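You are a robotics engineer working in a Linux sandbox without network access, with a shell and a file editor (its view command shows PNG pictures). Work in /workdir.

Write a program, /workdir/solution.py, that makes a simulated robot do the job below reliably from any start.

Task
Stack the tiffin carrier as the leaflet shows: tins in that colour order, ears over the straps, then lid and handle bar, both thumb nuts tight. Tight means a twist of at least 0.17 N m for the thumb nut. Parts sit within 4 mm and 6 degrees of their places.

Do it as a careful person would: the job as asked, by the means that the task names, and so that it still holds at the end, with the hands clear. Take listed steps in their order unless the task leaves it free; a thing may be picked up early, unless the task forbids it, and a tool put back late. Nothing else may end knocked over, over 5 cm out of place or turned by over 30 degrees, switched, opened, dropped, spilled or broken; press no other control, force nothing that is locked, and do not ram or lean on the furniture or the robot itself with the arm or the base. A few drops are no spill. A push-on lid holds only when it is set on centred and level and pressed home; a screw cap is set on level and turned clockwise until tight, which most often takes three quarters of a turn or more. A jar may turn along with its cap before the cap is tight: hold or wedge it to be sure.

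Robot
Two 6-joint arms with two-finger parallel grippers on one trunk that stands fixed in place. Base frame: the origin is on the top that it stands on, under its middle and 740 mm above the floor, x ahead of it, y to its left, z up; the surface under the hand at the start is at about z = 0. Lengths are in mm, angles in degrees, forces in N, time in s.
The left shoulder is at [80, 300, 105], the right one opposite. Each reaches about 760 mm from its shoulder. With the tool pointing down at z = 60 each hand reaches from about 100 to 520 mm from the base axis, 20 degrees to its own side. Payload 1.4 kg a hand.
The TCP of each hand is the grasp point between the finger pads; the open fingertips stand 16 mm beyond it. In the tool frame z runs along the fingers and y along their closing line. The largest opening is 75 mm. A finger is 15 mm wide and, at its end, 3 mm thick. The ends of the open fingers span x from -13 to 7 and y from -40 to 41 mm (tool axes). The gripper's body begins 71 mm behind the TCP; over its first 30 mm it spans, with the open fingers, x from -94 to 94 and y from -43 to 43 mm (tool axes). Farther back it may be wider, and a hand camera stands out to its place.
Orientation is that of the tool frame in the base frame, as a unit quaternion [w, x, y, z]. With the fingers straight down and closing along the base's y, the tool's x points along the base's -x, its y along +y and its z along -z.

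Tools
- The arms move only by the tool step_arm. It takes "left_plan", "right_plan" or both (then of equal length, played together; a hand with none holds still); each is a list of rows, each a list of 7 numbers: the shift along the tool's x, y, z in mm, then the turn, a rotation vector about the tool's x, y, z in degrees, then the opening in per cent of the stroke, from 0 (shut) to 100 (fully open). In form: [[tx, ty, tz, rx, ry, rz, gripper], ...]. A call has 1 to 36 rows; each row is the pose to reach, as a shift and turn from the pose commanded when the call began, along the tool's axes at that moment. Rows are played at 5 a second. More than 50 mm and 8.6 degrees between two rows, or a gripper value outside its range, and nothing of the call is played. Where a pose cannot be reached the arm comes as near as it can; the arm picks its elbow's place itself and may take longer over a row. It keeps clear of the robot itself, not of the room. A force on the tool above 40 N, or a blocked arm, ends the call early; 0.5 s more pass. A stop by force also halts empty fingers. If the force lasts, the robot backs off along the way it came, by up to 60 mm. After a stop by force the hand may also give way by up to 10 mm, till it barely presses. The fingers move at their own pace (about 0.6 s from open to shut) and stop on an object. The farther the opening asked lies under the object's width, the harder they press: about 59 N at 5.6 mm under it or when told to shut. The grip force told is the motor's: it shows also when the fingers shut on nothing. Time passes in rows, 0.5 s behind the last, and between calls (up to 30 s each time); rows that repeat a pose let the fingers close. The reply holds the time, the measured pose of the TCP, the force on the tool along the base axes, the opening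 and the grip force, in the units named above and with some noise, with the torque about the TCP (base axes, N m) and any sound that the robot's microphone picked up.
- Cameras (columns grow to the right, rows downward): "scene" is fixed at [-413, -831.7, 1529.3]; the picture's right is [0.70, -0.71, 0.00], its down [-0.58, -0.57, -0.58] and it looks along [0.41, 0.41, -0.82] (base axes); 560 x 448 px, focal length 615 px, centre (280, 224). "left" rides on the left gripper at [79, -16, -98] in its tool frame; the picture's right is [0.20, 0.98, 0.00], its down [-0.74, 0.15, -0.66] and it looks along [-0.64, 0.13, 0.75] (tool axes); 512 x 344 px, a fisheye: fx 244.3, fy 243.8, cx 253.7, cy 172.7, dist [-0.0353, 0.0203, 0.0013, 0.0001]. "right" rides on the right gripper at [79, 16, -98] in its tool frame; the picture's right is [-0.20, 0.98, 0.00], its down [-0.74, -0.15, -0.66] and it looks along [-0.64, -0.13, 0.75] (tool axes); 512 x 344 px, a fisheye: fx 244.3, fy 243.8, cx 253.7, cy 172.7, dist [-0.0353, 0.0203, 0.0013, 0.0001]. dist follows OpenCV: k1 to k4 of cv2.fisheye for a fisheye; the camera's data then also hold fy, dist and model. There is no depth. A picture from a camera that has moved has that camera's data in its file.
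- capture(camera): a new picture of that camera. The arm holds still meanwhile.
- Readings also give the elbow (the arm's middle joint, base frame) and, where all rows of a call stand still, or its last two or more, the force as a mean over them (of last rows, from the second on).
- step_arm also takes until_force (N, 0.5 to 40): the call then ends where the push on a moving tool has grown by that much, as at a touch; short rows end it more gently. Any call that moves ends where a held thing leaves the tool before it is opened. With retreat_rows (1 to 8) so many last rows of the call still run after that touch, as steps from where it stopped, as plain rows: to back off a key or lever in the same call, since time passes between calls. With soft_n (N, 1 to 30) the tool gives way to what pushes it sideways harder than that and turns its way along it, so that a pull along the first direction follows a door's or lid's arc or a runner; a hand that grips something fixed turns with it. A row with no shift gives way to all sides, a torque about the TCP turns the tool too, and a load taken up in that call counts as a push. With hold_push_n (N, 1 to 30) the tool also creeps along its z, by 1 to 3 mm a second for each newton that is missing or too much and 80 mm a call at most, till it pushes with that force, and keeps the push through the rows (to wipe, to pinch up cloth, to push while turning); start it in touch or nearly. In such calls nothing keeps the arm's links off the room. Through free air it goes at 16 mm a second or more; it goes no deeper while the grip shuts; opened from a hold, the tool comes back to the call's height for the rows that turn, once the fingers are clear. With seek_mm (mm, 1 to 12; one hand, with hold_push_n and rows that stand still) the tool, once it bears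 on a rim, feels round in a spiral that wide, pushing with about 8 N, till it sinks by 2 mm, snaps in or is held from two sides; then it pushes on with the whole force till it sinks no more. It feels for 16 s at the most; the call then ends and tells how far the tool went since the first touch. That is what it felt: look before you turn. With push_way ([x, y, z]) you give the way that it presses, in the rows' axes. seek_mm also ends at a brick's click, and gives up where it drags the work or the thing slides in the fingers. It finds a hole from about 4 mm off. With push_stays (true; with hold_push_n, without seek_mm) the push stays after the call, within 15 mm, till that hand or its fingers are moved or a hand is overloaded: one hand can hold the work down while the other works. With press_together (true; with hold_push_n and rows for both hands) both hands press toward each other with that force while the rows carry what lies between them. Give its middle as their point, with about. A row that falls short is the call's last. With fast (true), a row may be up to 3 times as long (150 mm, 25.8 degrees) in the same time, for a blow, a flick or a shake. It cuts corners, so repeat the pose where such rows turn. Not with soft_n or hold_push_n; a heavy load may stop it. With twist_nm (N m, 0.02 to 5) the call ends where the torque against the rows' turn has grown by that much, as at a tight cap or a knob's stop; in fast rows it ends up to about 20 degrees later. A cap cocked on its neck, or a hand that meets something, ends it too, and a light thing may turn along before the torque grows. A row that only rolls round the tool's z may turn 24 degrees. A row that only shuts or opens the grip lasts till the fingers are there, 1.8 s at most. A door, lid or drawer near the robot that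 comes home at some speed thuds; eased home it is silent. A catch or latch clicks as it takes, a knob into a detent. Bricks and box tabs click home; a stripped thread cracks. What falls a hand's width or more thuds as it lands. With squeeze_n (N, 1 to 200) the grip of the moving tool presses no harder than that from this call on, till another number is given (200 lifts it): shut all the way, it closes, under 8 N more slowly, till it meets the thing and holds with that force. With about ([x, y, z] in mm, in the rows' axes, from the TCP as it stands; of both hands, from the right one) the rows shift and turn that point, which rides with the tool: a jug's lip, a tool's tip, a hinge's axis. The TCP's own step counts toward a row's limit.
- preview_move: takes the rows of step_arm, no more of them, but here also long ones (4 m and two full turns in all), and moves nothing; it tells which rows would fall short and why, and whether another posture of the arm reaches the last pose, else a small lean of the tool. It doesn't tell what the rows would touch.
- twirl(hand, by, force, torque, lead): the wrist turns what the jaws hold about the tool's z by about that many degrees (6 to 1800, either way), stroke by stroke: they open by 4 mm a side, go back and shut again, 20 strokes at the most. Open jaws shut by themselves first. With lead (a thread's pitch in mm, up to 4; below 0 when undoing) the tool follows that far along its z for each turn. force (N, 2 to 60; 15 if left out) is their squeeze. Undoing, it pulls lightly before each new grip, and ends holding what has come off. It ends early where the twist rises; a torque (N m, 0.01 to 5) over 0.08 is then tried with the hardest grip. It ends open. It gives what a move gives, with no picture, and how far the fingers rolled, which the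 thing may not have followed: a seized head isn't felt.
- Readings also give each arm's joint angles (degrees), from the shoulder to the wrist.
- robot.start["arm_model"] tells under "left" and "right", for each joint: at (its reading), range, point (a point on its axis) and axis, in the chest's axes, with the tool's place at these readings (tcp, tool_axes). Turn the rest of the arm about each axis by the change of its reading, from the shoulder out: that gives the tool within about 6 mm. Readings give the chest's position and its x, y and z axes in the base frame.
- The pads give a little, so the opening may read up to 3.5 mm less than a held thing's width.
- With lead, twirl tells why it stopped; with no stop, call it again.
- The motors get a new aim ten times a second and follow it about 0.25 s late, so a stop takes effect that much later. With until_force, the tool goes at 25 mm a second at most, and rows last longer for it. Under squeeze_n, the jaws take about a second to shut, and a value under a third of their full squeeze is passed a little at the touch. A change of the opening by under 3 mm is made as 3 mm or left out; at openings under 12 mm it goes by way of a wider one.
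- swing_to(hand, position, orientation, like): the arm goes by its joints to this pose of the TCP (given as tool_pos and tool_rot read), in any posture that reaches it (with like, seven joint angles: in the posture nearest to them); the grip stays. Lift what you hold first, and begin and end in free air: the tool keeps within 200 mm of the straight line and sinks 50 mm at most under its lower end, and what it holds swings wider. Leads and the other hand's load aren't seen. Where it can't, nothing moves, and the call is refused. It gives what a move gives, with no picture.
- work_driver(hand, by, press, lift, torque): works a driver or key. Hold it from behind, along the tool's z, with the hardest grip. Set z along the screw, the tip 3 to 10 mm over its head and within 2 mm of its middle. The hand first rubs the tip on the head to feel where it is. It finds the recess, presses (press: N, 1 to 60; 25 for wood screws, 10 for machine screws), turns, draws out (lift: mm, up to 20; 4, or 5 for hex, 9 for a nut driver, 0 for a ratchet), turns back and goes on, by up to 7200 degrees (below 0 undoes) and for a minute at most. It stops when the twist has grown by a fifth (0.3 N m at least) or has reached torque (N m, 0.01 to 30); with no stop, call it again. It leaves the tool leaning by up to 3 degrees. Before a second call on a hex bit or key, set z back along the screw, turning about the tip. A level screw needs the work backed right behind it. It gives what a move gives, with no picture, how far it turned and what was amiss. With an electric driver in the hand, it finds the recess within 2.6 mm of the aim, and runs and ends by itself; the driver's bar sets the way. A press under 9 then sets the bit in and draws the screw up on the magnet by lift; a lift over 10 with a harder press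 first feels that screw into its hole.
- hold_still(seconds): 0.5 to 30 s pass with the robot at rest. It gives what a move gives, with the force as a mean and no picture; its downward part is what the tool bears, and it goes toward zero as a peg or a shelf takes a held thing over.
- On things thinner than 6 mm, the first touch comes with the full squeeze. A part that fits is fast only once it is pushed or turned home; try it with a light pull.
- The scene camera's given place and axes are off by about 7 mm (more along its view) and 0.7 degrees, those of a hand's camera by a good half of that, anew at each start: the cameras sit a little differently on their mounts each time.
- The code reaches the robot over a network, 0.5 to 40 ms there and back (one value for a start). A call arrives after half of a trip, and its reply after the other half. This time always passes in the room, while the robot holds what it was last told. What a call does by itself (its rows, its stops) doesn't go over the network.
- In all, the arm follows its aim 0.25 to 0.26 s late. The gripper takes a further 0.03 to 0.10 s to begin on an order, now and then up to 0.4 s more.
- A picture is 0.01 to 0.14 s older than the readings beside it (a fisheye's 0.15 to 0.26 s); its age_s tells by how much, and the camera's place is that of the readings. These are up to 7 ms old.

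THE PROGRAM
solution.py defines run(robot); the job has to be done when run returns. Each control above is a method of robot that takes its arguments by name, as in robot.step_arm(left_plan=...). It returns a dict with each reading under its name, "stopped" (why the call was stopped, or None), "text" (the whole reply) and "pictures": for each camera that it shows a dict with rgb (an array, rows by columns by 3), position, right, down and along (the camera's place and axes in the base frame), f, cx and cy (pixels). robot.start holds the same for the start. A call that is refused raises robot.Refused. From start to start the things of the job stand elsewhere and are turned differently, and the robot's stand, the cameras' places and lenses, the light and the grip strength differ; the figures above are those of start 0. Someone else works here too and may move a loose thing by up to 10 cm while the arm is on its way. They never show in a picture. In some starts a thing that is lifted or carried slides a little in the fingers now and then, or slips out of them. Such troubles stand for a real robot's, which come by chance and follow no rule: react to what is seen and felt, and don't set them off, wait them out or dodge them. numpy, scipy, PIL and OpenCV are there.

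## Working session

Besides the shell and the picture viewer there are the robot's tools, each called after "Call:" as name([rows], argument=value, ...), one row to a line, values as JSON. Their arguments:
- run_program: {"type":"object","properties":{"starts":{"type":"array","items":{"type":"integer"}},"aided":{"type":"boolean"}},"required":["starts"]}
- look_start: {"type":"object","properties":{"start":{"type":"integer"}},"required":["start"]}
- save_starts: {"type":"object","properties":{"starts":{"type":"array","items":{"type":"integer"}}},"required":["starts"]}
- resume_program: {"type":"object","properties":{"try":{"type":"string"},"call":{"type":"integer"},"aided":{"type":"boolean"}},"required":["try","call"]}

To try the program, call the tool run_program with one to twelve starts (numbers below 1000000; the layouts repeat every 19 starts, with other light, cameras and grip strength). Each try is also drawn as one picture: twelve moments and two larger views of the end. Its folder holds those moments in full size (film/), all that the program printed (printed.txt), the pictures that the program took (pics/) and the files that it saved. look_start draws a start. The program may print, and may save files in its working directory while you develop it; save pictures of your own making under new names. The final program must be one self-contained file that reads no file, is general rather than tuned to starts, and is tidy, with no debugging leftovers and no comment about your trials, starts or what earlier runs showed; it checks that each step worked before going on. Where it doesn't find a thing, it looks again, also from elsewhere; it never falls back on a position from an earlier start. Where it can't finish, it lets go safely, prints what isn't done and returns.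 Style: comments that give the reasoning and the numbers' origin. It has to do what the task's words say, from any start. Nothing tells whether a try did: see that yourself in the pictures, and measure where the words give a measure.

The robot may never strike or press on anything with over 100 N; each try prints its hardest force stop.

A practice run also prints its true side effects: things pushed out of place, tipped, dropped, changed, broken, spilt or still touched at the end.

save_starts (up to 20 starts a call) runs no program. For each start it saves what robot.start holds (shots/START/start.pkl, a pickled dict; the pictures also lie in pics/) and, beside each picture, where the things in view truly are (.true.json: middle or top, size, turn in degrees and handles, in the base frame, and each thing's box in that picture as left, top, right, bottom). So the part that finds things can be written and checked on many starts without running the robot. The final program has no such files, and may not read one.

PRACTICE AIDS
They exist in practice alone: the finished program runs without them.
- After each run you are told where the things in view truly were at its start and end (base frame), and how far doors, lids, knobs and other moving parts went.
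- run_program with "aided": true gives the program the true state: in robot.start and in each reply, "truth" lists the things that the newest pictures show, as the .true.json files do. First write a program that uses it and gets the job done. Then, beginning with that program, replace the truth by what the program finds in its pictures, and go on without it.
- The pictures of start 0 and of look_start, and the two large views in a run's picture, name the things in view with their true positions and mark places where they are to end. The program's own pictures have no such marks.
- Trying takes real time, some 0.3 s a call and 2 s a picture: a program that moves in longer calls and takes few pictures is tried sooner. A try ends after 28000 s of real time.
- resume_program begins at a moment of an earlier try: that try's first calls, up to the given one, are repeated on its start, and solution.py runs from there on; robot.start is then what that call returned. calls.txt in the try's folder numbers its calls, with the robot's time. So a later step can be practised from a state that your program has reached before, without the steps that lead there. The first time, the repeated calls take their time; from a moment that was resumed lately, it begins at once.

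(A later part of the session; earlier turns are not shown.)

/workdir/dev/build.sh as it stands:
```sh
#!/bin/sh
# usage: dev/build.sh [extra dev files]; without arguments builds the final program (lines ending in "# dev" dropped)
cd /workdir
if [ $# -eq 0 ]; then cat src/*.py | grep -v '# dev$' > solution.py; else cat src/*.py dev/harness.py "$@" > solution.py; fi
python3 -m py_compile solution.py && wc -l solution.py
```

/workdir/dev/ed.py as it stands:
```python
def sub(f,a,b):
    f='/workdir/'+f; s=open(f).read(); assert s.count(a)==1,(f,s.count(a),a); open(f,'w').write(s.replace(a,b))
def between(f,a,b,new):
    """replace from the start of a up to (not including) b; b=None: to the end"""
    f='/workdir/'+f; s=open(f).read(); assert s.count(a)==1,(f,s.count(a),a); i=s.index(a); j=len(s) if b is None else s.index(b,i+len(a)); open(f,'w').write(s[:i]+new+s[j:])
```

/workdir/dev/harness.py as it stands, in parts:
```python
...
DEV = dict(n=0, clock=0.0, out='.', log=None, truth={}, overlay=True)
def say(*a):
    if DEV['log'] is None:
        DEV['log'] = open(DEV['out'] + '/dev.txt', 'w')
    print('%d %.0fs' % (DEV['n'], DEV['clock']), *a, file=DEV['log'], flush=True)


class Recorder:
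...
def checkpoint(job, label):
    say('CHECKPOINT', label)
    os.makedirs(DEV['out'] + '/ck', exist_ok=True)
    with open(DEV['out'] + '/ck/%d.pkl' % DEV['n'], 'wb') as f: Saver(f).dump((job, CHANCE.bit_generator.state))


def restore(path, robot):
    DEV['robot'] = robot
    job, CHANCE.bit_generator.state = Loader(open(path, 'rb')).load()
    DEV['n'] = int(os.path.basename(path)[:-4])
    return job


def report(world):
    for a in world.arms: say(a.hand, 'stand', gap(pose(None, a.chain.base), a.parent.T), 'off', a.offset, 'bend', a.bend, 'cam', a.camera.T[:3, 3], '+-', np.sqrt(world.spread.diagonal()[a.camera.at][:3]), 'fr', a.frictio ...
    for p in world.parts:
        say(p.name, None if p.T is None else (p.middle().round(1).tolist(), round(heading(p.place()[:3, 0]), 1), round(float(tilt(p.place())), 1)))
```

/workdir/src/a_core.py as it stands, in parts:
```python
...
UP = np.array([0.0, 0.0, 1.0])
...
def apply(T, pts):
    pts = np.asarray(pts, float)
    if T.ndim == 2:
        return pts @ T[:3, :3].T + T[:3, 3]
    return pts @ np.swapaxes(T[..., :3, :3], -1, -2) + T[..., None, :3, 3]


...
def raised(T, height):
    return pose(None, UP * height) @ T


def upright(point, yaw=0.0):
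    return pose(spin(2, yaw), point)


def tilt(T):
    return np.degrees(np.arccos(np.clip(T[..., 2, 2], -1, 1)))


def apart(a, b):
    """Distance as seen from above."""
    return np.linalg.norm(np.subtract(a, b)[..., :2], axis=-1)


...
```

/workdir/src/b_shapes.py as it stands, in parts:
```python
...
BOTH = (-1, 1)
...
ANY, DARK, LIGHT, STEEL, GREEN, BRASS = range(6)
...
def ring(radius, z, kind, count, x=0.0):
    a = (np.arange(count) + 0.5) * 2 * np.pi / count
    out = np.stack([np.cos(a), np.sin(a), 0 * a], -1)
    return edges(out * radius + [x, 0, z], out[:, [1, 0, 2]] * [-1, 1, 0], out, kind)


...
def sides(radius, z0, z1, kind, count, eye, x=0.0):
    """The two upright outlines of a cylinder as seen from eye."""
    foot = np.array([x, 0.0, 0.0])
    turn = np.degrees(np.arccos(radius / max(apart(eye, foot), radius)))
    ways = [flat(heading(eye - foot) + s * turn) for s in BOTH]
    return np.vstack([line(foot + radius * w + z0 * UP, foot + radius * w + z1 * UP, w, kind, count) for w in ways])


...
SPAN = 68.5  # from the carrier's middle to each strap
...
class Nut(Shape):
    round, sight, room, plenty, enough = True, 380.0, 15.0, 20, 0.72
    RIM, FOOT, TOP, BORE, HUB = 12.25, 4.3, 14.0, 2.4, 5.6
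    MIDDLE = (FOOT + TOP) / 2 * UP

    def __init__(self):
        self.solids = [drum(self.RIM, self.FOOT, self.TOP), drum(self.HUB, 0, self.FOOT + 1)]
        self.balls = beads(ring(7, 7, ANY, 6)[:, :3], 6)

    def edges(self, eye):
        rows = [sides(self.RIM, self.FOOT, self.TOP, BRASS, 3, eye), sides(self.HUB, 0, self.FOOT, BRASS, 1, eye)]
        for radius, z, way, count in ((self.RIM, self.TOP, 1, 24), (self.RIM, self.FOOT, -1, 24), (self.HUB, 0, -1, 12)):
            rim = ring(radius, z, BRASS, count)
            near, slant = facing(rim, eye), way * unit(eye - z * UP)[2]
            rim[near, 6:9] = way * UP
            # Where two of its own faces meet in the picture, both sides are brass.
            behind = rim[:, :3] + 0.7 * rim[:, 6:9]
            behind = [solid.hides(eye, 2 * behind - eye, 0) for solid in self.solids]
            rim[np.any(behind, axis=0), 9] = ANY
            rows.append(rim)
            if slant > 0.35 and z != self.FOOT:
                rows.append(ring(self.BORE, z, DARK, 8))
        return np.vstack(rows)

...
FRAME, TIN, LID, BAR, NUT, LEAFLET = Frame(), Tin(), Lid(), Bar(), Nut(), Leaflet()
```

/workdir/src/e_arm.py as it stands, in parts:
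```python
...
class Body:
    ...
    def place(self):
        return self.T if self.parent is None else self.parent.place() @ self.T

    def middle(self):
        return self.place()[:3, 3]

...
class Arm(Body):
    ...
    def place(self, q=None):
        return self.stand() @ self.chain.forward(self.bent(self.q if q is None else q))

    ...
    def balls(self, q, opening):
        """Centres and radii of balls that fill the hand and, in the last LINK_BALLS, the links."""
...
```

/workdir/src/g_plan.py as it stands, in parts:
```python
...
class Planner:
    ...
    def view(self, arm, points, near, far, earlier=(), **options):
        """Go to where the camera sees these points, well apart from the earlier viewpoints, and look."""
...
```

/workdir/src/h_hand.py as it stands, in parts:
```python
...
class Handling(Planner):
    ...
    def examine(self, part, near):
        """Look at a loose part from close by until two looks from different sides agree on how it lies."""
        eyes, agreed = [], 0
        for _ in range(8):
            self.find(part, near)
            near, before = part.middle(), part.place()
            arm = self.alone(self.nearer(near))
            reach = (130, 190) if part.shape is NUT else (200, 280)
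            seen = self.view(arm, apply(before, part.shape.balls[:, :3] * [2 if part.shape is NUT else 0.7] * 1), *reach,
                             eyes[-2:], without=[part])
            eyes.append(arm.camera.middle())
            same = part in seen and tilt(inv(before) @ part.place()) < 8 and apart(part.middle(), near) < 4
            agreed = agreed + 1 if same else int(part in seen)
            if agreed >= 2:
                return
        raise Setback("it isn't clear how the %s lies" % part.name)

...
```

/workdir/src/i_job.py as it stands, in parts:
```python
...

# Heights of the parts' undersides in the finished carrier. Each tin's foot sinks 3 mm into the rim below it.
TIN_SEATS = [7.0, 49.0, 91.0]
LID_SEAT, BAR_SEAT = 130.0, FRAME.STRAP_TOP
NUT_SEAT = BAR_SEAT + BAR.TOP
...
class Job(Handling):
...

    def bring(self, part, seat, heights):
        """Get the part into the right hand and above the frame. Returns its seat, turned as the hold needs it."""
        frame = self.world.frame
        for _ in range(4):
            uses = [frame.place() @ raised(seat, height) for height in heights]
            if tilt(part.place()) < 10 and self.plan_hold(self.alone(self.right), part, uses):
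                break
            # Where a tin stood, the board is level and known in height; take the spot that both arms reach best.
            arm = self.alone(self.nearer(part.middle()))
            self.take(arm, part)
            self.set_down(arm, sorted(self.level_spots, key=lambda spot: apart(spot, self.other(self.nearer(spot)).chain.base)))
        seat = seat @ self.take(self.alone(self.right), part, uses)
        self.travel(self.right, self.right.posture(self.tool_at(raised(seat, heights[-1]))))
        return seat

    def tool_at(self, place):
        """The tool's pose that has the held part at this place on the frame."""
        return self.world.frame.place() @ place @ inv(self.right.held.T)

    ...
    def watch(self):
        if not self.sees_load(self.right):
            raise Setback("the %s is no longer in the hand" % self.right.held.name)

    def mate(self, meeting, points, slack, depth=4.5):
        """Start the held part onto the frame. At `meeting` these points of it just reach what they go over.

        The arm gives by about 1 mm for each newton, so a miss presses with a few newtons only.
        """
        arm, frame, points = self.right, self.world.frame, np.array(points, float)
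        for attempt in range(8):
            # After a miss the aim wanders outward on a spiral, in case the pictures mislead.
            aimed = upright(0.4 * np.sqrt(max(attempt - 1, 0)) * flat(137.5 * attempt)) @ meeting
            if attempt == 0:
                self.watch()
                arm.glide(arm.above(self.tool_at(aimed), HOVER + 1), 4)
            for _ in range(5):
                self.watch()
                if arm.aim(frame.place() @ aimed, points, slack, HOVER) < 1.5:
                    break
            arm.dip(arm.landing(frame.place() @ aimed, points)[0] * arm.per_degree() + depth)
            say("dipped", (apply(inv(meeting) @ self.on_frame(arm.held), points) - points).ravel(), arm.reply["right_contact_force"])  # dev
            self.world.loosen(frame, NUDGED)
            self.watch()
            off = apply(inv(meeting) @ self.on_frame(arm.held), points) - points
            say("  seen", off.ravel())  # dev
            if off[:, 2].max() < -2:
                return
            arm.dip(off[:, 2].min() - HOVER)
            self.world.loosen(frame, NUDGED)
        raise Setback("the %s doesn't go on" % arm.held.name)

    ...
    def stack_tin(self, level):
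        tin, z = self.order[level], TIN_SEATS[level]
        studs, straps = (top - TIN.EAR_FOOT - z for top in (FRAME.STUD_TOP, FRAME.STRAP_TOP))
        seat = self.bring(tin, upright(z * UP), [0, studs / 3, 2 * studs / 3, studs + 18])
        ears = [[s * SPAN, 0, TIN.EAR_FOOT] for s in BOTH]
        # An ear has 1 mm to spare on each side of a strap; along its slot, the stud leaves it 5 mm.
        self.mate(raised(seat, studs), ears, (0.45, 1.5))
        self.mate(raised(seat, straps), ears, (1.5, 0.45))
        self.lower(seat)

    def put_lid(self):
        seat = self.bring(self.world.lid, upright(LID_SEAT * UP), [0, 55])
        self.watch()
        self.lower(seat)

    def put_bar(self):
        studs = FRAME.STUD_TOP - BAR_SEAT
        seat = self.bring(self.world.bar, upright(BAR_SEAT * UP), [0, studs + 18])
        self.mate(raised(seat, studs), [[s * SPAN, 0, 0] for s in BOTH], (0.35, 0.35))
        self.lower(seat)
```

```bash
cd /workdir && python3 - <<'E'
exec(open('dev/ed.py').read())
sub('src/i_job.py','''# Heights of the parts' undersides in the finished carrier. Each tin's foot sinks 3 mm into the rim below it.
TIN_SEATS = [7.0, 49.0, 91.0]
LID_SEAT, BAR_SEAT = 130.0, FRAME.STRAP_TOP''','''# Heights of the parts' undersides in the finished carrier. Each tin's foot sinks 4 mm into the rim below it.
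TIN_SEATS = [8.5, 49.4, 90.3]
LID_SEAT, BAR_SEAT = 129.5, 157.0''')
sub('src/i_job.py','def bring(self, part, seat, heights):','def bring(self, part, seat, stations):')
sub('src/i_job.py','uses = [frame.place() @ raised(seat, height) for height in heights]','uses = [frame.place() @ seat @ station for station in stations]')
sub('src/i_job.py','self.tool_at(raised(seat, heights[-1]))','self.tool_at(seat @ stations[-1])')
sub('src/i_job.py','[0, studs / 3, 2 * studs / 3, studs + 18])','upright(np.outer([0, studs / 3, 2 * studs / 3, studs + 18], UP)))')
sub('src/i_job.py','[0, 55])','upright(np.outer([0, 55], UP)))')
sub('src/i_job.py','[0, studs + 18])','upright(np.outer([0, studs + 18], UP)))')
sub('src/h_hand.py','''            seen = self.view(arm, apply(before, part.shape.balls[:, :3] * [2 if part.shape is NUT else 0.7] * 1), *reach,
                             eyes[-2:], without=[part])''','''            seen = self.view(arm, apply(before, part.shape.balls[:, :3]), *reach, eyes[-2:], without=[part])''')
E
cat > dev/y3.py <<'E'

def nut_truth(label=''):
    say('TRUTH', label, [(t['name'][:9], t['centre'], t['yaw'], t['tilt'], {k: v for k, v in t.items() if k not in ('name', 'centre', 'yaw', 'tilt', 'size', 'foot_top_z')}) for t in DEV['truth'] if t['name'] in ('thumb nut', 'tiffin carrier frame')])


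def run(robot):
    robot = Recorder(robot)
    job = restore(open('/workdir/dev/resume.txt').read().strip(), robot)
    world, arm = job.world, job.right
    try:
        for nut in world.nuts:
            job.examine(nut, nut.middle()); say('nut', nut.middle(), tilt(nut.place())); nut_truth()
        nut = min(world.nuts, key=lambda n: tilt(n.place()))
        seat = min((upright([s * SPAN, 0, NUT_SEAT]) for s in BOTH), key=lambda T: apart((world.frame.place() @ T)[:3, 3], arm.chain.base))
        job.seat = job.bring(nut, seat, upright(np.outer([10, 10, 10, 28], UP), [-100, -50, 0, 0]))
        job.watch(); nut_truth()
        checkpoint(job, 'above')
        job.mate(raised(job.seat, 10), [[0, 0, 0]], (0.5, 0.5))
        nut_truth()
    except Exception:
        say(traceback.format_exc()[-600:])
    report(job.world)
E
sed -i 's/^            say("  seen", off.ravel())  # dev/            say("  seen", off.ravel()); DEV.get("seen", int)()  # dev/' src/i_job.py
sed -i "s/^        job.mate(raised(job.seat/        DEV['seen'] = lambda: (nut_truth(), checkpoint(job, 'dipped'))\n&/" dev/y3.py
echo /workdir/runs/013_start3/ck/424.pkl > dev/resume.txt; dev/build.sh dev/y3.py
```

```text
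1914 solution.py
```

Call:
resume_program(try="013_start3", call=424, aided=true)

```text
start 3: the program ran to its end; ended at 478 s after 54 calls; force stops 0; side effects: none; picture: runs/014_start3/film.png
truly, at the start (base frame, mm): tiffin carrier frame middle [404.0, -134.0, 86.0], turned -159.0 degrees; tiffin tin middle [410.0, -384.0, 31.0], turned 92.0 degrees; tiffin tin middle [251.0, 63.0, 31.0], turned -180.0 degrees; tiffin tin middle [411.0, 49.0, 31.0], turned -91.0 degrees; tiffin lid middle [232.0, -312.0, 22.0], turned 95.0 degrees; handle bar middle [339.0, 166.0, 30.0], turned -1.0 degrees; thumb nut middle [364.0, 258.0, 11.0], turned -27.0 degrees; thumb nut middle [430.0, 207.0, 15.0], turned -3.0 degrees; parts board middle [346.0, -338.0, 4.0], turned -90.0 degrees; parts board middle [338.0, 111.0, 4.0], turned -91.0 degrees; face towel middle [451.0, -558.0, 24.0], its own corners [[440.0, -492.0, 18.0], [481.0, -569.0, 3.0], [481.0, -497.0, 22.0], [351.0, -653.0, 4.0]], 24% lying open; tiffin carrier leaflet middle [626.0, -95.0, 133.0], turned -90.0 degrees
truly, at the end (base frame, mm): tiffin carrier frame middle [404.0, -134.0, 86.0], turned -159.0 degrees; tiffin tin middle [404.0, -134.0, 31.0], turned -159.0 degrees; tiffin tin middle [404.0, -134.0, 72.0], turned -159.0 degrees; tiffin tin middle [405.0, -134.0, 113.0], turned -158.0 degrees; tiffin lid middle [405.0, -133.0, 143.0], turned 160.0 degrees; handle bar middle [404.0, -134.0, 179.0], turned 21.0 degrees; thumb nut middle [364.0, 258.0, 11.0], turned -27.0 degrees; thumb nut middle [260.0, -4.0, 15.0], turned -43.0 degrees; parts board middle [338.0, 111.0, 4.0], turned -91.0 degrees; parts board middle [346.0, -338.0, 4.0], turned -90.0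 degrees; tiffin carrier leaflet middle [626.0, -95.0, 133.0], turned -90.0 degrees
```

```bash
cd /workdir && cut -c1-220 runs/014_start3/dev.txt | head -60; cat dev/ovs.py
```

```text
428 414s look l 0.5 tin0:0.79/27/4 nut8:0.77/29/3 nut7:0.88/40/1 fra4:0.83/79/6 lea5:1.00/45/4 | lid3:0.52/23/-1
431 418s look l 0.2 tin0:0.62/32/2 nut7:1.00/40/4 fra4:0.55/68/7 | lid3:0.24/23/-1
431 418s nut [442.54 217.00   7.37] 0.9105995011264677
431 418s TRUTH  [('tiffin ca', [404.0, -134.0, 86.0], -159.0, 0, {}), ('thumb nut', [364.0, 258.0, 11.0], -27.0, 49, {}), ('thumb nut', [430.0, 207.0, 15.0], -3.0, 0, {})]
434 422s look l 0.2 lid3:0.69/27/24 tin2:0.92/50/22 nut8:0.88/40/4 nut7:0.95/44/3 | tin0:0.59/71/-1 bar6:0.45/27/-1
437 426s look l 0.1 nut8:0.95/36/2 nut7:0.91/40/1 lea5:1.00/20/2 | 
437 426s nut [374.10 262.53   5.70] 48.56658603984223
437 426s TRUTH  [('tiffin ca', [404.0, -134.0, 86.0], -159.0, 0, {}), ('thumb nut', [364.0, 258.0, 11.0], -27.0, 49, {}), ('thumb nut', [430.0, 207.0, 15.0], -3.0, 0, {})]
438 429s best l 2622 room 14.5 margin 43.3 cost 0.1 [-14.00  15.00  10.00 -45.00   2.00   5.00]
441 433s look l 0.2 nut8:0.86/35/4 nut7:0.91/40/0 fra4:0.85/28/2 lea5:1.00/36/2 | 
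447 438s settle 5 [-0.96 -0.26 -0.53  0.11 -0.10  0.04]
448 439s closed thumb nut 23.6 52.9 [0.87 0.17 0.34 0.16 0.19 0.14]
451 442s look l 0.2 nut7:1.00/22/2 nut8:0.90/28/5 fra4:0.79/24/1 lea5:1.00/38/2 | 
451 442s in hand [-0.07  0.41  1.00 -0.11 -0.28 -0.01] [1.03 0.56 1.08 1.17 0.86 0.49] sag [ 0.00 -0.04 -0.03 -0.02 -0.01  0.01]
451 442s best l 912 room 11.7 margin 45.3 cost 0.0 [-51.00  -2.00  28.00 -47.00  -0.00   0.00]
454 446s look l 0.1 nut7:0.94/22/0 lea5:1.00/19/1 | 
458 452s set down [263.03  68.17   8.68] 0.01777468153537498
460 453s look l 0.1 tin0:0.62/30/4 nut7:0.94/40/1 fra4:0.88/29/5 | 
461 456s best r 54 room 13.2 margin 12.8 cost 1.3 [ 16.00   0.00  -2.00 -15.00  30.00  57.00]
461 456s best r 72 room 13.1 margin 14.2 cost 1.7 [ 15.00  -2.00   0.00 -17.00  31.00  56.00]
464 462s look r 0.6 tin0:0.90/49/1 fra4:0.59/64/1 nut7:0.97/40/0 nut8:0.94/34/0 | lid3:0.56/34/-1 nut7:0.06/40/-1 bar6:0.52/29/-1 nut8:0.50/44/-1
464 462s best r 53 room 13.1 margin 12.6 cost 1.4 [ 16.00   0.00  -2.00 -15.00  30.00  58.00]
467 466s look r 0.2 tin0:0.77/37/3 nut7:1.00/40/0 lea5:0.96/25/7 | lid3:0.57/26/-1 bar6:0.38/37/-1 fra4:0.50/100/-1
469 469s settle 1 [-1.01  0.22  0.37  0.06  0.05  0.16]
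470 470s closed thumb nut 23.2 53.1 [ 1.19 -0.26 -0.37 -0.09 -0.04 -0.26]
473 472s look r 0.3 tin0:0.86/27/6 lea5:0.95/18/1 | lid3:0.59/27/-1 bar6:0.36/37/-1 fra4:0.31/100/-1
475 474s look r 0.3 lid3:0.65/24/3 tin0:0.89/36/11 lea5:0.95/18/3 | bar6:0.38/37/-1 fra4:0.38/100/-1
478 478s Traceback (most recent call last):
  File "solution.py", line 1906, in run
    job.seat = job.bring(nut, seat, upright(np.outer([10, 10, 10, 28], UP), [-100, -50, 0, 0]))
               ~~~~~~~~~^^^^^^^^^^^^^^^^^^^^^^^^^^^^^^^^^^^^^^^^^^^^^^^^^^^^^^^^^^^^^^^^^^^^^^^
  File "solution.py", line 1697, in bring
    seat = seat @ self.take(self.alone(self.right), part, uses)
                  ~~~~~~~~~^^^^^^^^^^^^^^^^^^^^^^^^^^^^^^^^^^^^
  File "solution.py", line 1588, in take
    raise Setback("the %s didn't come along" % part.name)
<run_path>.Setback: the thumb nut didn't come along

478 478s right stand [ 3.64  0.73  2.18 -0.03 -0.67  0.18] off [ 0.27  0.29 -0.42 -3.98  0.59 -4.95] bend [ 0.00  0.05  0.09 -0.04  0.73  0.48] cam [  83.17   16.60 -106.89] +- [0.67 0.54 0.44] fr [1.03 0.85 1.00 0.88 1.
478 478s left stand [ 8.20  4.02 -0.43 -0.09 -1.67  0.49] off [ 0.72  0.89 -0.14 -1.40 -1.09 -0.74] bend [0.00 0.04 0.07 0.35 0.97 0.53] cam [  77.76  -12.97 -101.11] +- [0.71 0.73 0.73] fr [0.65 0.89 0.89 0.49 0.72 0.62
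478 478s tin ([420.4, -124.4, 8.2], -157.3, 0.1)
478 478s tin ([420.3, -124.7, 91.1], 22.8, 0.2)
478 478s tin ([421.3, -125.0, 49.2], -157.9, 0.4)
478 478s lid ([421.2, -123.7, 129.6], 65.7, 0.2)
478 478s frame ([419.9, -124.6, 0.3], 22.5, 0.2)
478 478s leaflet ([546.4, -85.0, 0.4], 0.8, 0.1)
478 478s handle bar ([418.8, -125.4, 159.2], 22.1, 0.6)
478 478s thumb nut ([274.0, 6.2, 7.3], -0.5, 0.1)
478 478s thumb nut ([376.4, 275.3, 19.3], 75.0, 137.8)
import sys,cv2,numpy as np,glob
# usage: ovs.py out cols run:call run:call ...
out,cols=sys.argv[1],int(sys.argv[2]); ims=[]
for a in sys.argv[3:]:
    r,cs=a.split(':')
    for c in cs.split(','):
        im=cv2.imread(glob.glob(f'/workdir/runs/{r}/ov/{int(c):04d}.jpg')[0]); cv2.putText(im,f'{r}:{c}',(5,20),0,.7,(0,255,255),2); ims.append(im)
while len(ims)%cols: ims.append(np.zeros_like(ims[0]))
cv2.imwrite(out,np.vstack([np.hstack(ims[i:i+cols]) for i in range(0,len(ims),cols)]))
```

```bash
cd /workdir && rm -f /tmp/a.jpg; python3 dev/ovs.py /tmp/a.jpg 2 014_start3:451,464,467,473
```

```text
(no output)
```

View /tmp/a.jpg

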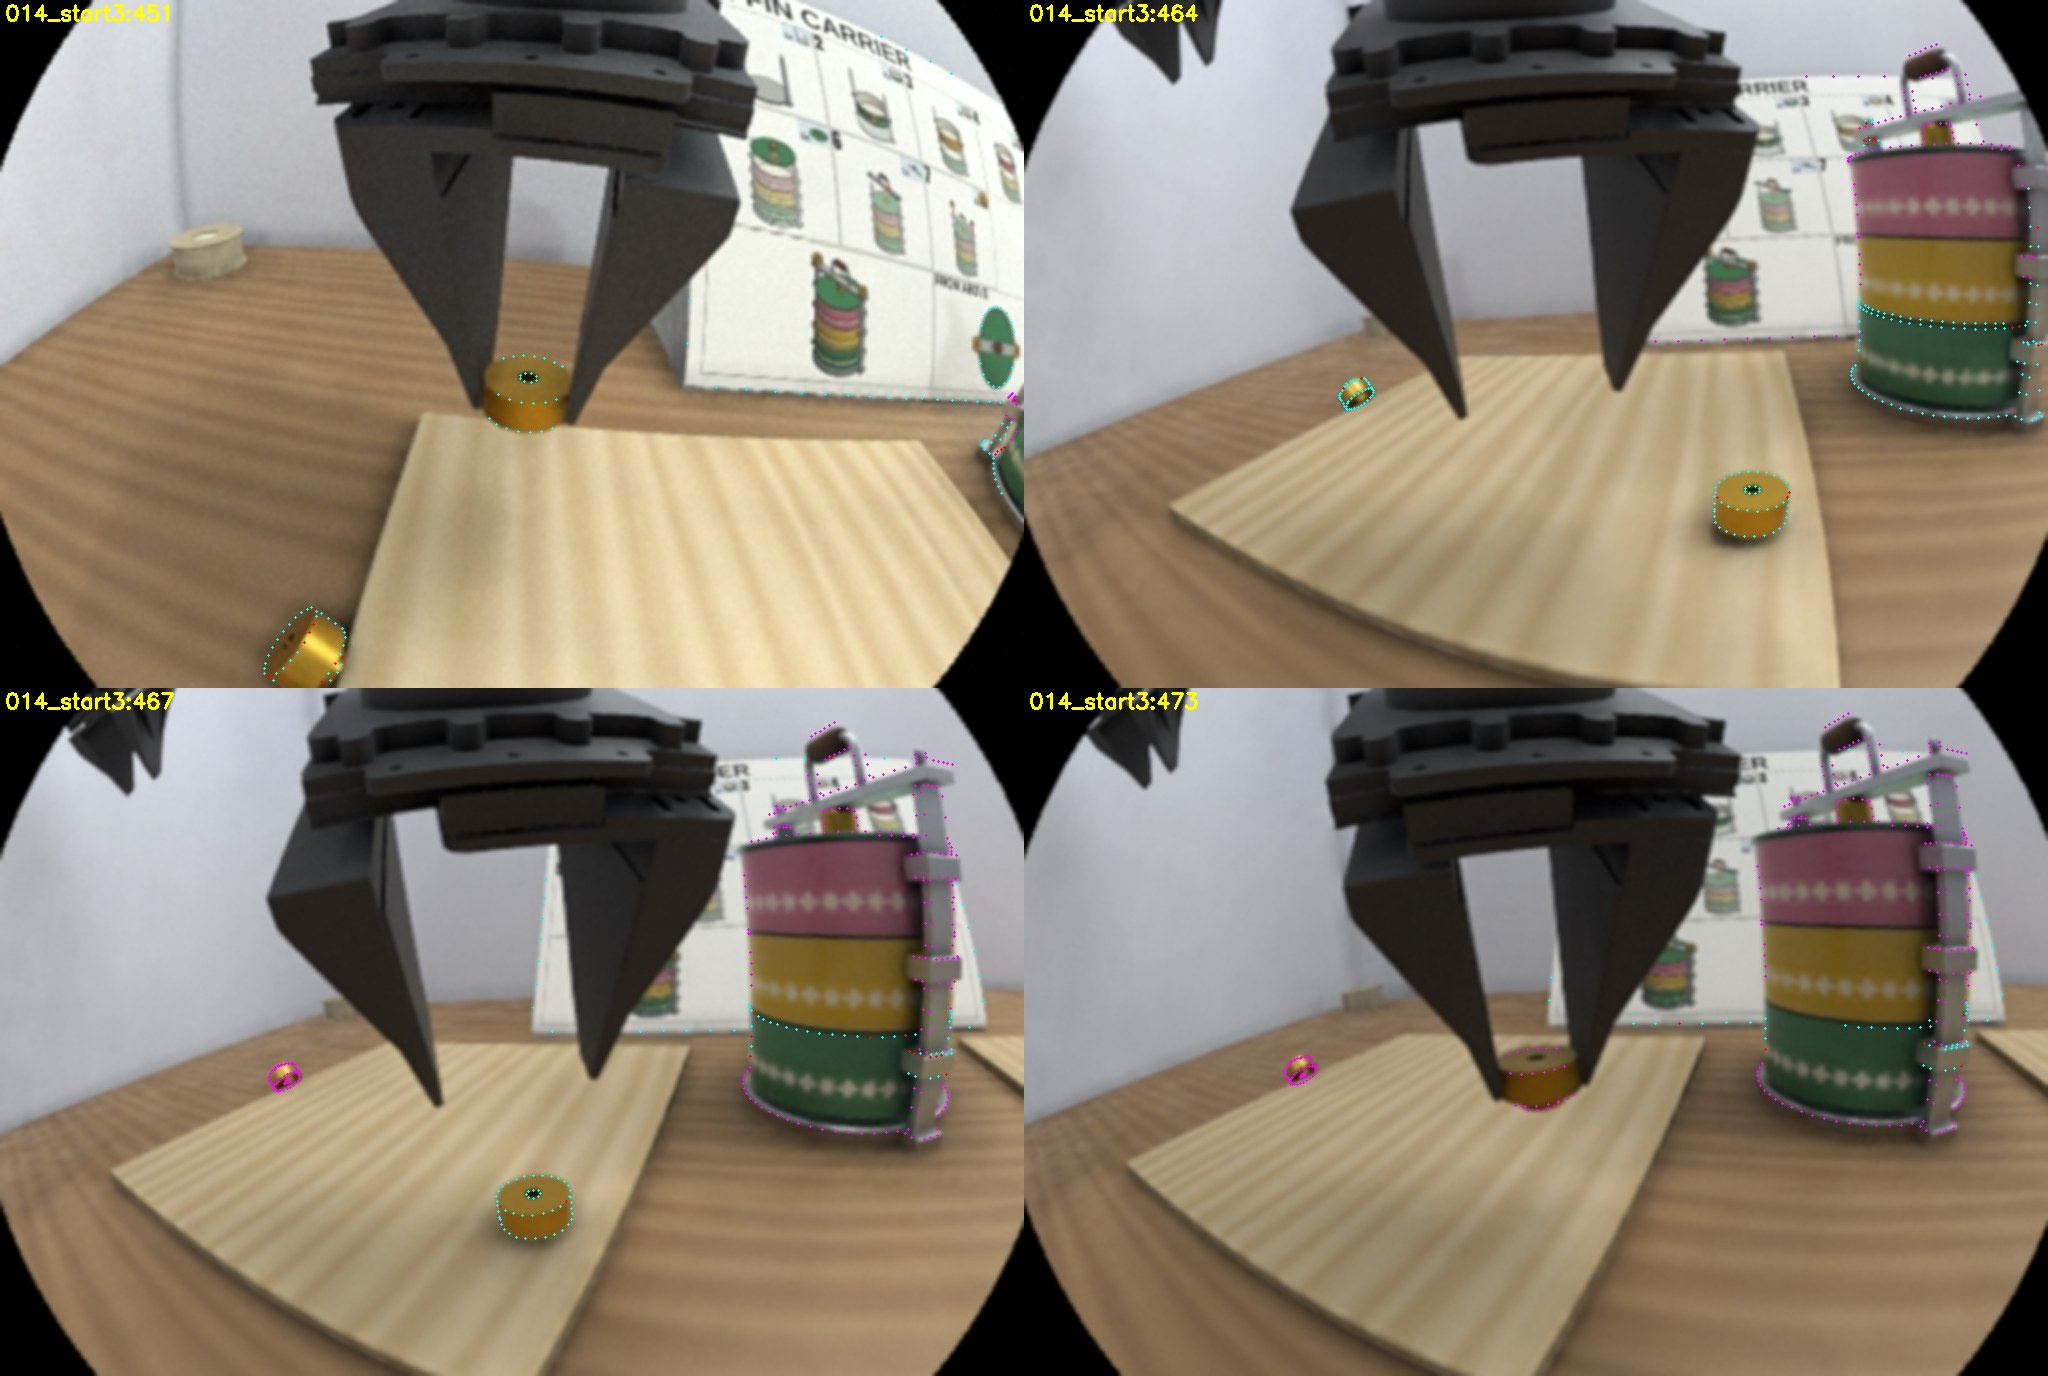

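```bash
cd /workdir && python3 - <<'E'
exec(open('dev/ed.py').read())
sub('src/b_shapes.py','((self.RIM, self.TOP, 1, 24), (self.RIM, self.FOOT, -1, 24), (self.HUB, 0, -1, 12))','((self.RIM, self.TOP, 1, 42), (self.RIM, self.FOOT, -1, 42), (self.HUB, 0, -1, 20))')
sub('src/b_shapes.py','sides(self.RIM, self.FOOT, self.TOP, BRASS, 3, eye), sides(self.HUB, 0, self.FOOT, BRASS, 1, eye)','sides(self.RIM, self.FOOT, self.TOP, BRASS, 5, eye), sides(self.HUB, 0, self.FOOT, BRASS, 2, eye)')
sub('src/b_shapes.py','''if slant > 0.35 and z != self.FOOT:
                rows.append(ring(self.BORE, z, DARK, 8))''','''if slant > 0.35 and z != self.FOOT:
                rows.append(ring(self.BORE, z, DARK, 10))''')
sub('src/b_shapes.py','True, 380.0, 15.0, 20, 0.72','True, 380.0, 15.0, 34, 0.72')
E
dev/build.sh dev/y3.py
```

```text
1914 solution.py
```

Call:
resume_program(try="013_start3", call=424, aided=true)

```text
start 3: the program ran to its end; ended at 437 s after 17 calls; force stops 0; side effects: none; picture: runs/015_start3/film.png
truly, at the start (base frame, mm): tiffin carrier frame middle [404.0, -134.0, 86.0], turned -159.0 degrees; tiffin tin middle [410.0, -384.0, 31.0], turned 92.0 degrees; tiffin tin middle [251.0, 63.0, 31.0], turned -180.0 degrees; tiffin tin middle [411.0, 49.0, 31.0], turned -91.0 degrees; tiffin lid middle [232.0, -312.0, 22.0], turned 95.0 degrees; handle bar middle [339.0, 166.0, 30.0], turned -1.0 degrees; thumb nut middle [364.0, 258.0, 11.0], turned -27.0 degrees; thumb nut middle [430.0, 207.0, 15.0], turned -3.0 degrees; parts board middle [346.0, -338.0, 4.0], turned -90.0 degrees; parts board middle [338.0, 111.0, 4.0], turned -91.0 degrees; face towel middle [451.0, -558.0, 24.0], its own corners [[440.0, -492.0, 18.0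], [481.0, -569.0, 3.0], [481.0, -497.0, 22.0], [351.0, -653.0, 4.0]], 24% lying open; tiffin carrier leaflet middle [626.0, -95.0, 133.0], turned -90.0 degrees
truly, at the end (base frame, mm): tiffin carrier frame middle [404.0, -134.0, 86.0], turned -159.0 degrees; tiffin tin middle [404.0, -134.0, 31.0], turned -159.0 degrees; tiffin tin middle [404.0, -134.0, 72.0], turned -159.0 degrees; tiffin tin middle [405.0, -134.0, 113.0], turned -158.0 degrees; tiffin lid middle [405.0, -133.0, 143.0], turned 160.0 degrees; handle bar middle [404.0, -134.0, 179.0], turned 21.0 degrees; thumb nut middle [364.0, 258.0, 11.0], turned -27.0 degrees; thumb nut middle [368.0, 196.0, 15.0], turned -10.0 degrees; parts board middle [338.0, 111.0, 4.0], turned -91.0 degrees; tiffin carrier leaflet middle [626.0, -95.0, 133.0], turned -90.0 degrees; ribbon spool middle [667.0, 485.0, 15.0], turned 90.0 degrees
```

```bash
cd /workdir; cut -c1-220 runs/015_start3/dev.txt | tail -n +22 | head -n -11
```

```text
(no output)
```

```bash
cd /workdir && cut -c1-220 runs/015_start3/dev.txt | head -n -11; rm -f /tmp/a.jpg; python3 dev/ovs.py /tmp/a.jpg 2 015_start3:437,441
```

```text
428 415s look l 0.4 tin2:0.62/19/1 tin0:0.76/23/8 nut8:0.75/55/5 nut7:0.95/66/1 fra4:0.87/79/12 lea5:0.98/45/9 | lid3:0.60/23/-1
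431 419s look l 0.1 nut7:1.00/66/3 nut8:0.78/66/1 | 
431 419s nut [442.15 217.22   7.41] 0.700165256243617
431 419s TRUTH  [('tiffin ca', [404.0, -134.0, 86.0], -159.0, 0, {}), ('thumb nut', [364.0, 258.0, 11.0], -27.0, 49, {}), ('thumb nut', [430.0, 207.0, 15.0], -3.0, 0, {})]
434 423s look l 0.1 nut8:0.95/64/2 | nut7:0.29/19/-1
437 427s look l 0.1 nut8:0.91/64/3 nut7:0.95/64/1 | 
437 427s nut [374.16 262.62   5.86] 48.58400467689278
437 427s TRUTH  [('tiffin ca', [404.0, -134.0, 86.0], -159.0, 0, {}), ('thumb nut', [364.0, 258.0, 11.0], -27.0, 49, {}), ('thumb nut', [430.0, 207.0, 15.0], -3.0, 0, {})]
438 430s best r 1 room 12.1 margin 10.3 cost 2.9 [ 14.00  -7.00   8.00 -26.00  32.00  47.00]
438 430s best r 3 room 12.7 margin 17.7 cost 3.2 [ 12.00  -3.00   4.00 -20.00  38.00  60.00]
441 437s look r 0.5 nut8:0.81/67/6 lea5:1.00/18/9 | nut7:0.03/70/-1
441 437s Traceback (most recent call last):
  File "solution.py", line 1906, in run
    job.seat = job.bring(nut, seat, upright(np.outer([10, 10, 10, 28], UP), [-100, -50, 0, 0]))
               ~~~~~~~~~^^^^^^^^^^^^^^^^^^^^^^^^^^^^^^^^^^^^^^^^^^^^^^^^^^^^^^^^^^^^^^^^^^^^^^^
  File "solution.py", line 1697, in bring
    seat = seat @ self.take(self.alone(self.right), part, uses)
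                  ~~~~~~~~~^^^^^^^^^^^^^^^^^^^^^^^^^^^^^^^^^^^^
  File "solution.py", line 1567, in take
    raise Setback("the %s isn't where it was" % part.name)
<run_path>.Setback: the thumb nut isn't where it was
```

View /tmp/a.jpg

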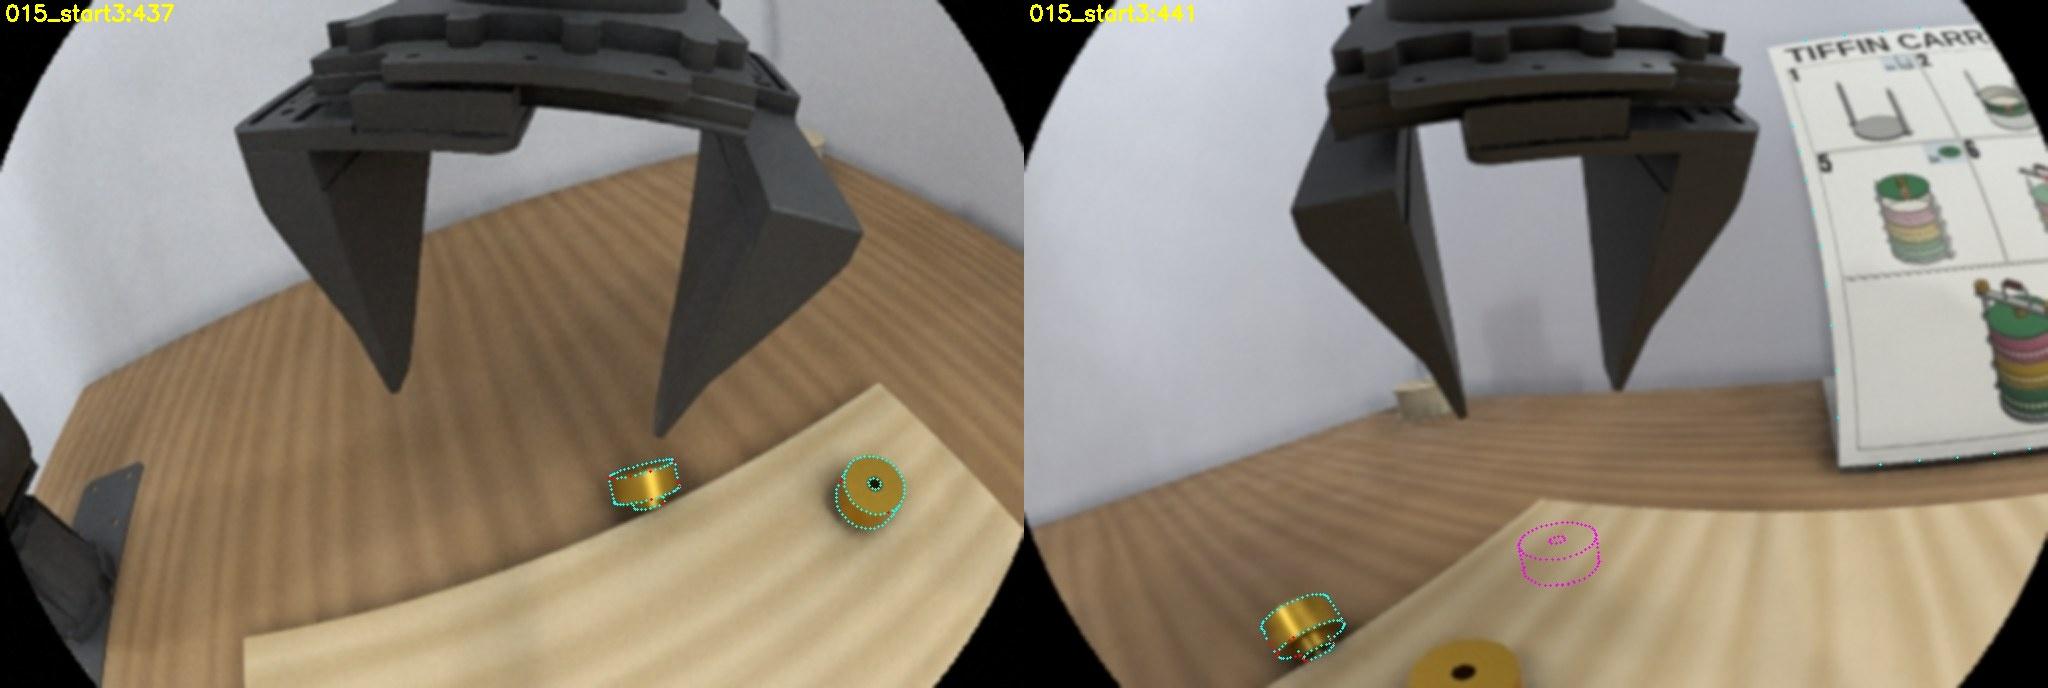

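```bash
cd /workdir && python3 - <<'E'
exec(open('dev/ed.py').read())
sub('dev/y3.py','''        job.seat = job.bring(nut, seat, upright(np.outer([10, 10, 10, 28], UP), [-100, -50, 0, 0]))
''','''        for _ in range(3):
            near = nut.middle()
            try:
                job.seat = job.bring(nut, seat, upright(np.outer([10, 10, 10, 28], UP), [-100, -50, 0, 0])); break
            except Setback as e:
                say(e); job.examine(nut, near)
''')
E
dev/build.sh dev/y3.py
```

```text
1919 solution.py
```

Call:
resume_program(try="013_start3", call=424, aided=true)

```text
start 3: the program ran to its end; ended at 554 s after 149 calls; force stops 0; side effects: tiffin nut1 is still touched; picture: runs/016_start3/film.png
truly, at the start (base frame, mm): tiffin carrier frame middle [404.0, -134.0, 86.0], turned -159.0 degrees; tiffin tin middle [410.0, -384.0, 31.0], turned 92.0 degrees; tiffin tin middle [251.0, 63.0, 31.0], turned -180.0 degrees; tiffin tin middle [411.0, 49.0, 31.0], turned -91.0 degrees; tiffin lid middle [232.0, -312.0, 22.0], turned 95.0 degrees; handle bar middle [339.0, 166.0, 30.0], turned -1.0 degrees; thumb nut middle [364.0, 258.0, 11.0], turned -27.0 degrees; thumb nut middle [430.0, 207.0, 15.0], turned -3.0 degrees; parts board middle [346.0, -338.0, 4.0], turned -90.0 degrees; parts board middle [338.0, 111.0, 4.0], turned -91.0 degrees; face towel middle [451.0, -558.0, 24.0], its own corners [[440.0, -492.0, 18.0], [481.0, -569.0, 3.0], [481.0, -497.0, 22.0], [351.0, -653.0, 4.0]], 24% lying open; tiffin carrier leaflet middle [626.0, -95.0, 133.0], turned -90.0 degrees
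truly, at the end (base frame, mm): tiffin carrier frame middle [404.0, -134.0, 86.0], turned -159.0 degrees; tiffin tin middle [404.0, -134.0, 31.0], turned -159.0 degrees; tiffin tin middle [405.0, -134.0, 72.0], turned -159.0 degrees; tiffin tin middle [405.0, -134.0, 113.0], turned -158.0 degrees; tiffin lid middle [405.0, -133.0, 143.0], turned 160.0 degrees; handle bar middle [404.0, -134.0, 179.0], turned 21.0 degrees; thumb nut middle [364.0, 258.0, 11.0], turned -27.0 degrees; thumb nut middle [340.0, -157.0, 181.0], turned 8.0 degrees; parts board middle [346.0, -338.0, 4.0], turned -90.0 degrees; tiffin carrier leaflet middle [626.0, -95.0, 133.0], turned -90.0 degrees; parts board middle [338.0, 111.0, 4.0], turned -91.0 degrees; face towel middle [451.0, -558.0, 24.0], its own corners [[440.0, -492.0, 18.0], [481.0, -569.0, 3.0], [481.0, -497.0, 22.0], [351.0, -653.0, 4.0]], 24% lying open
```

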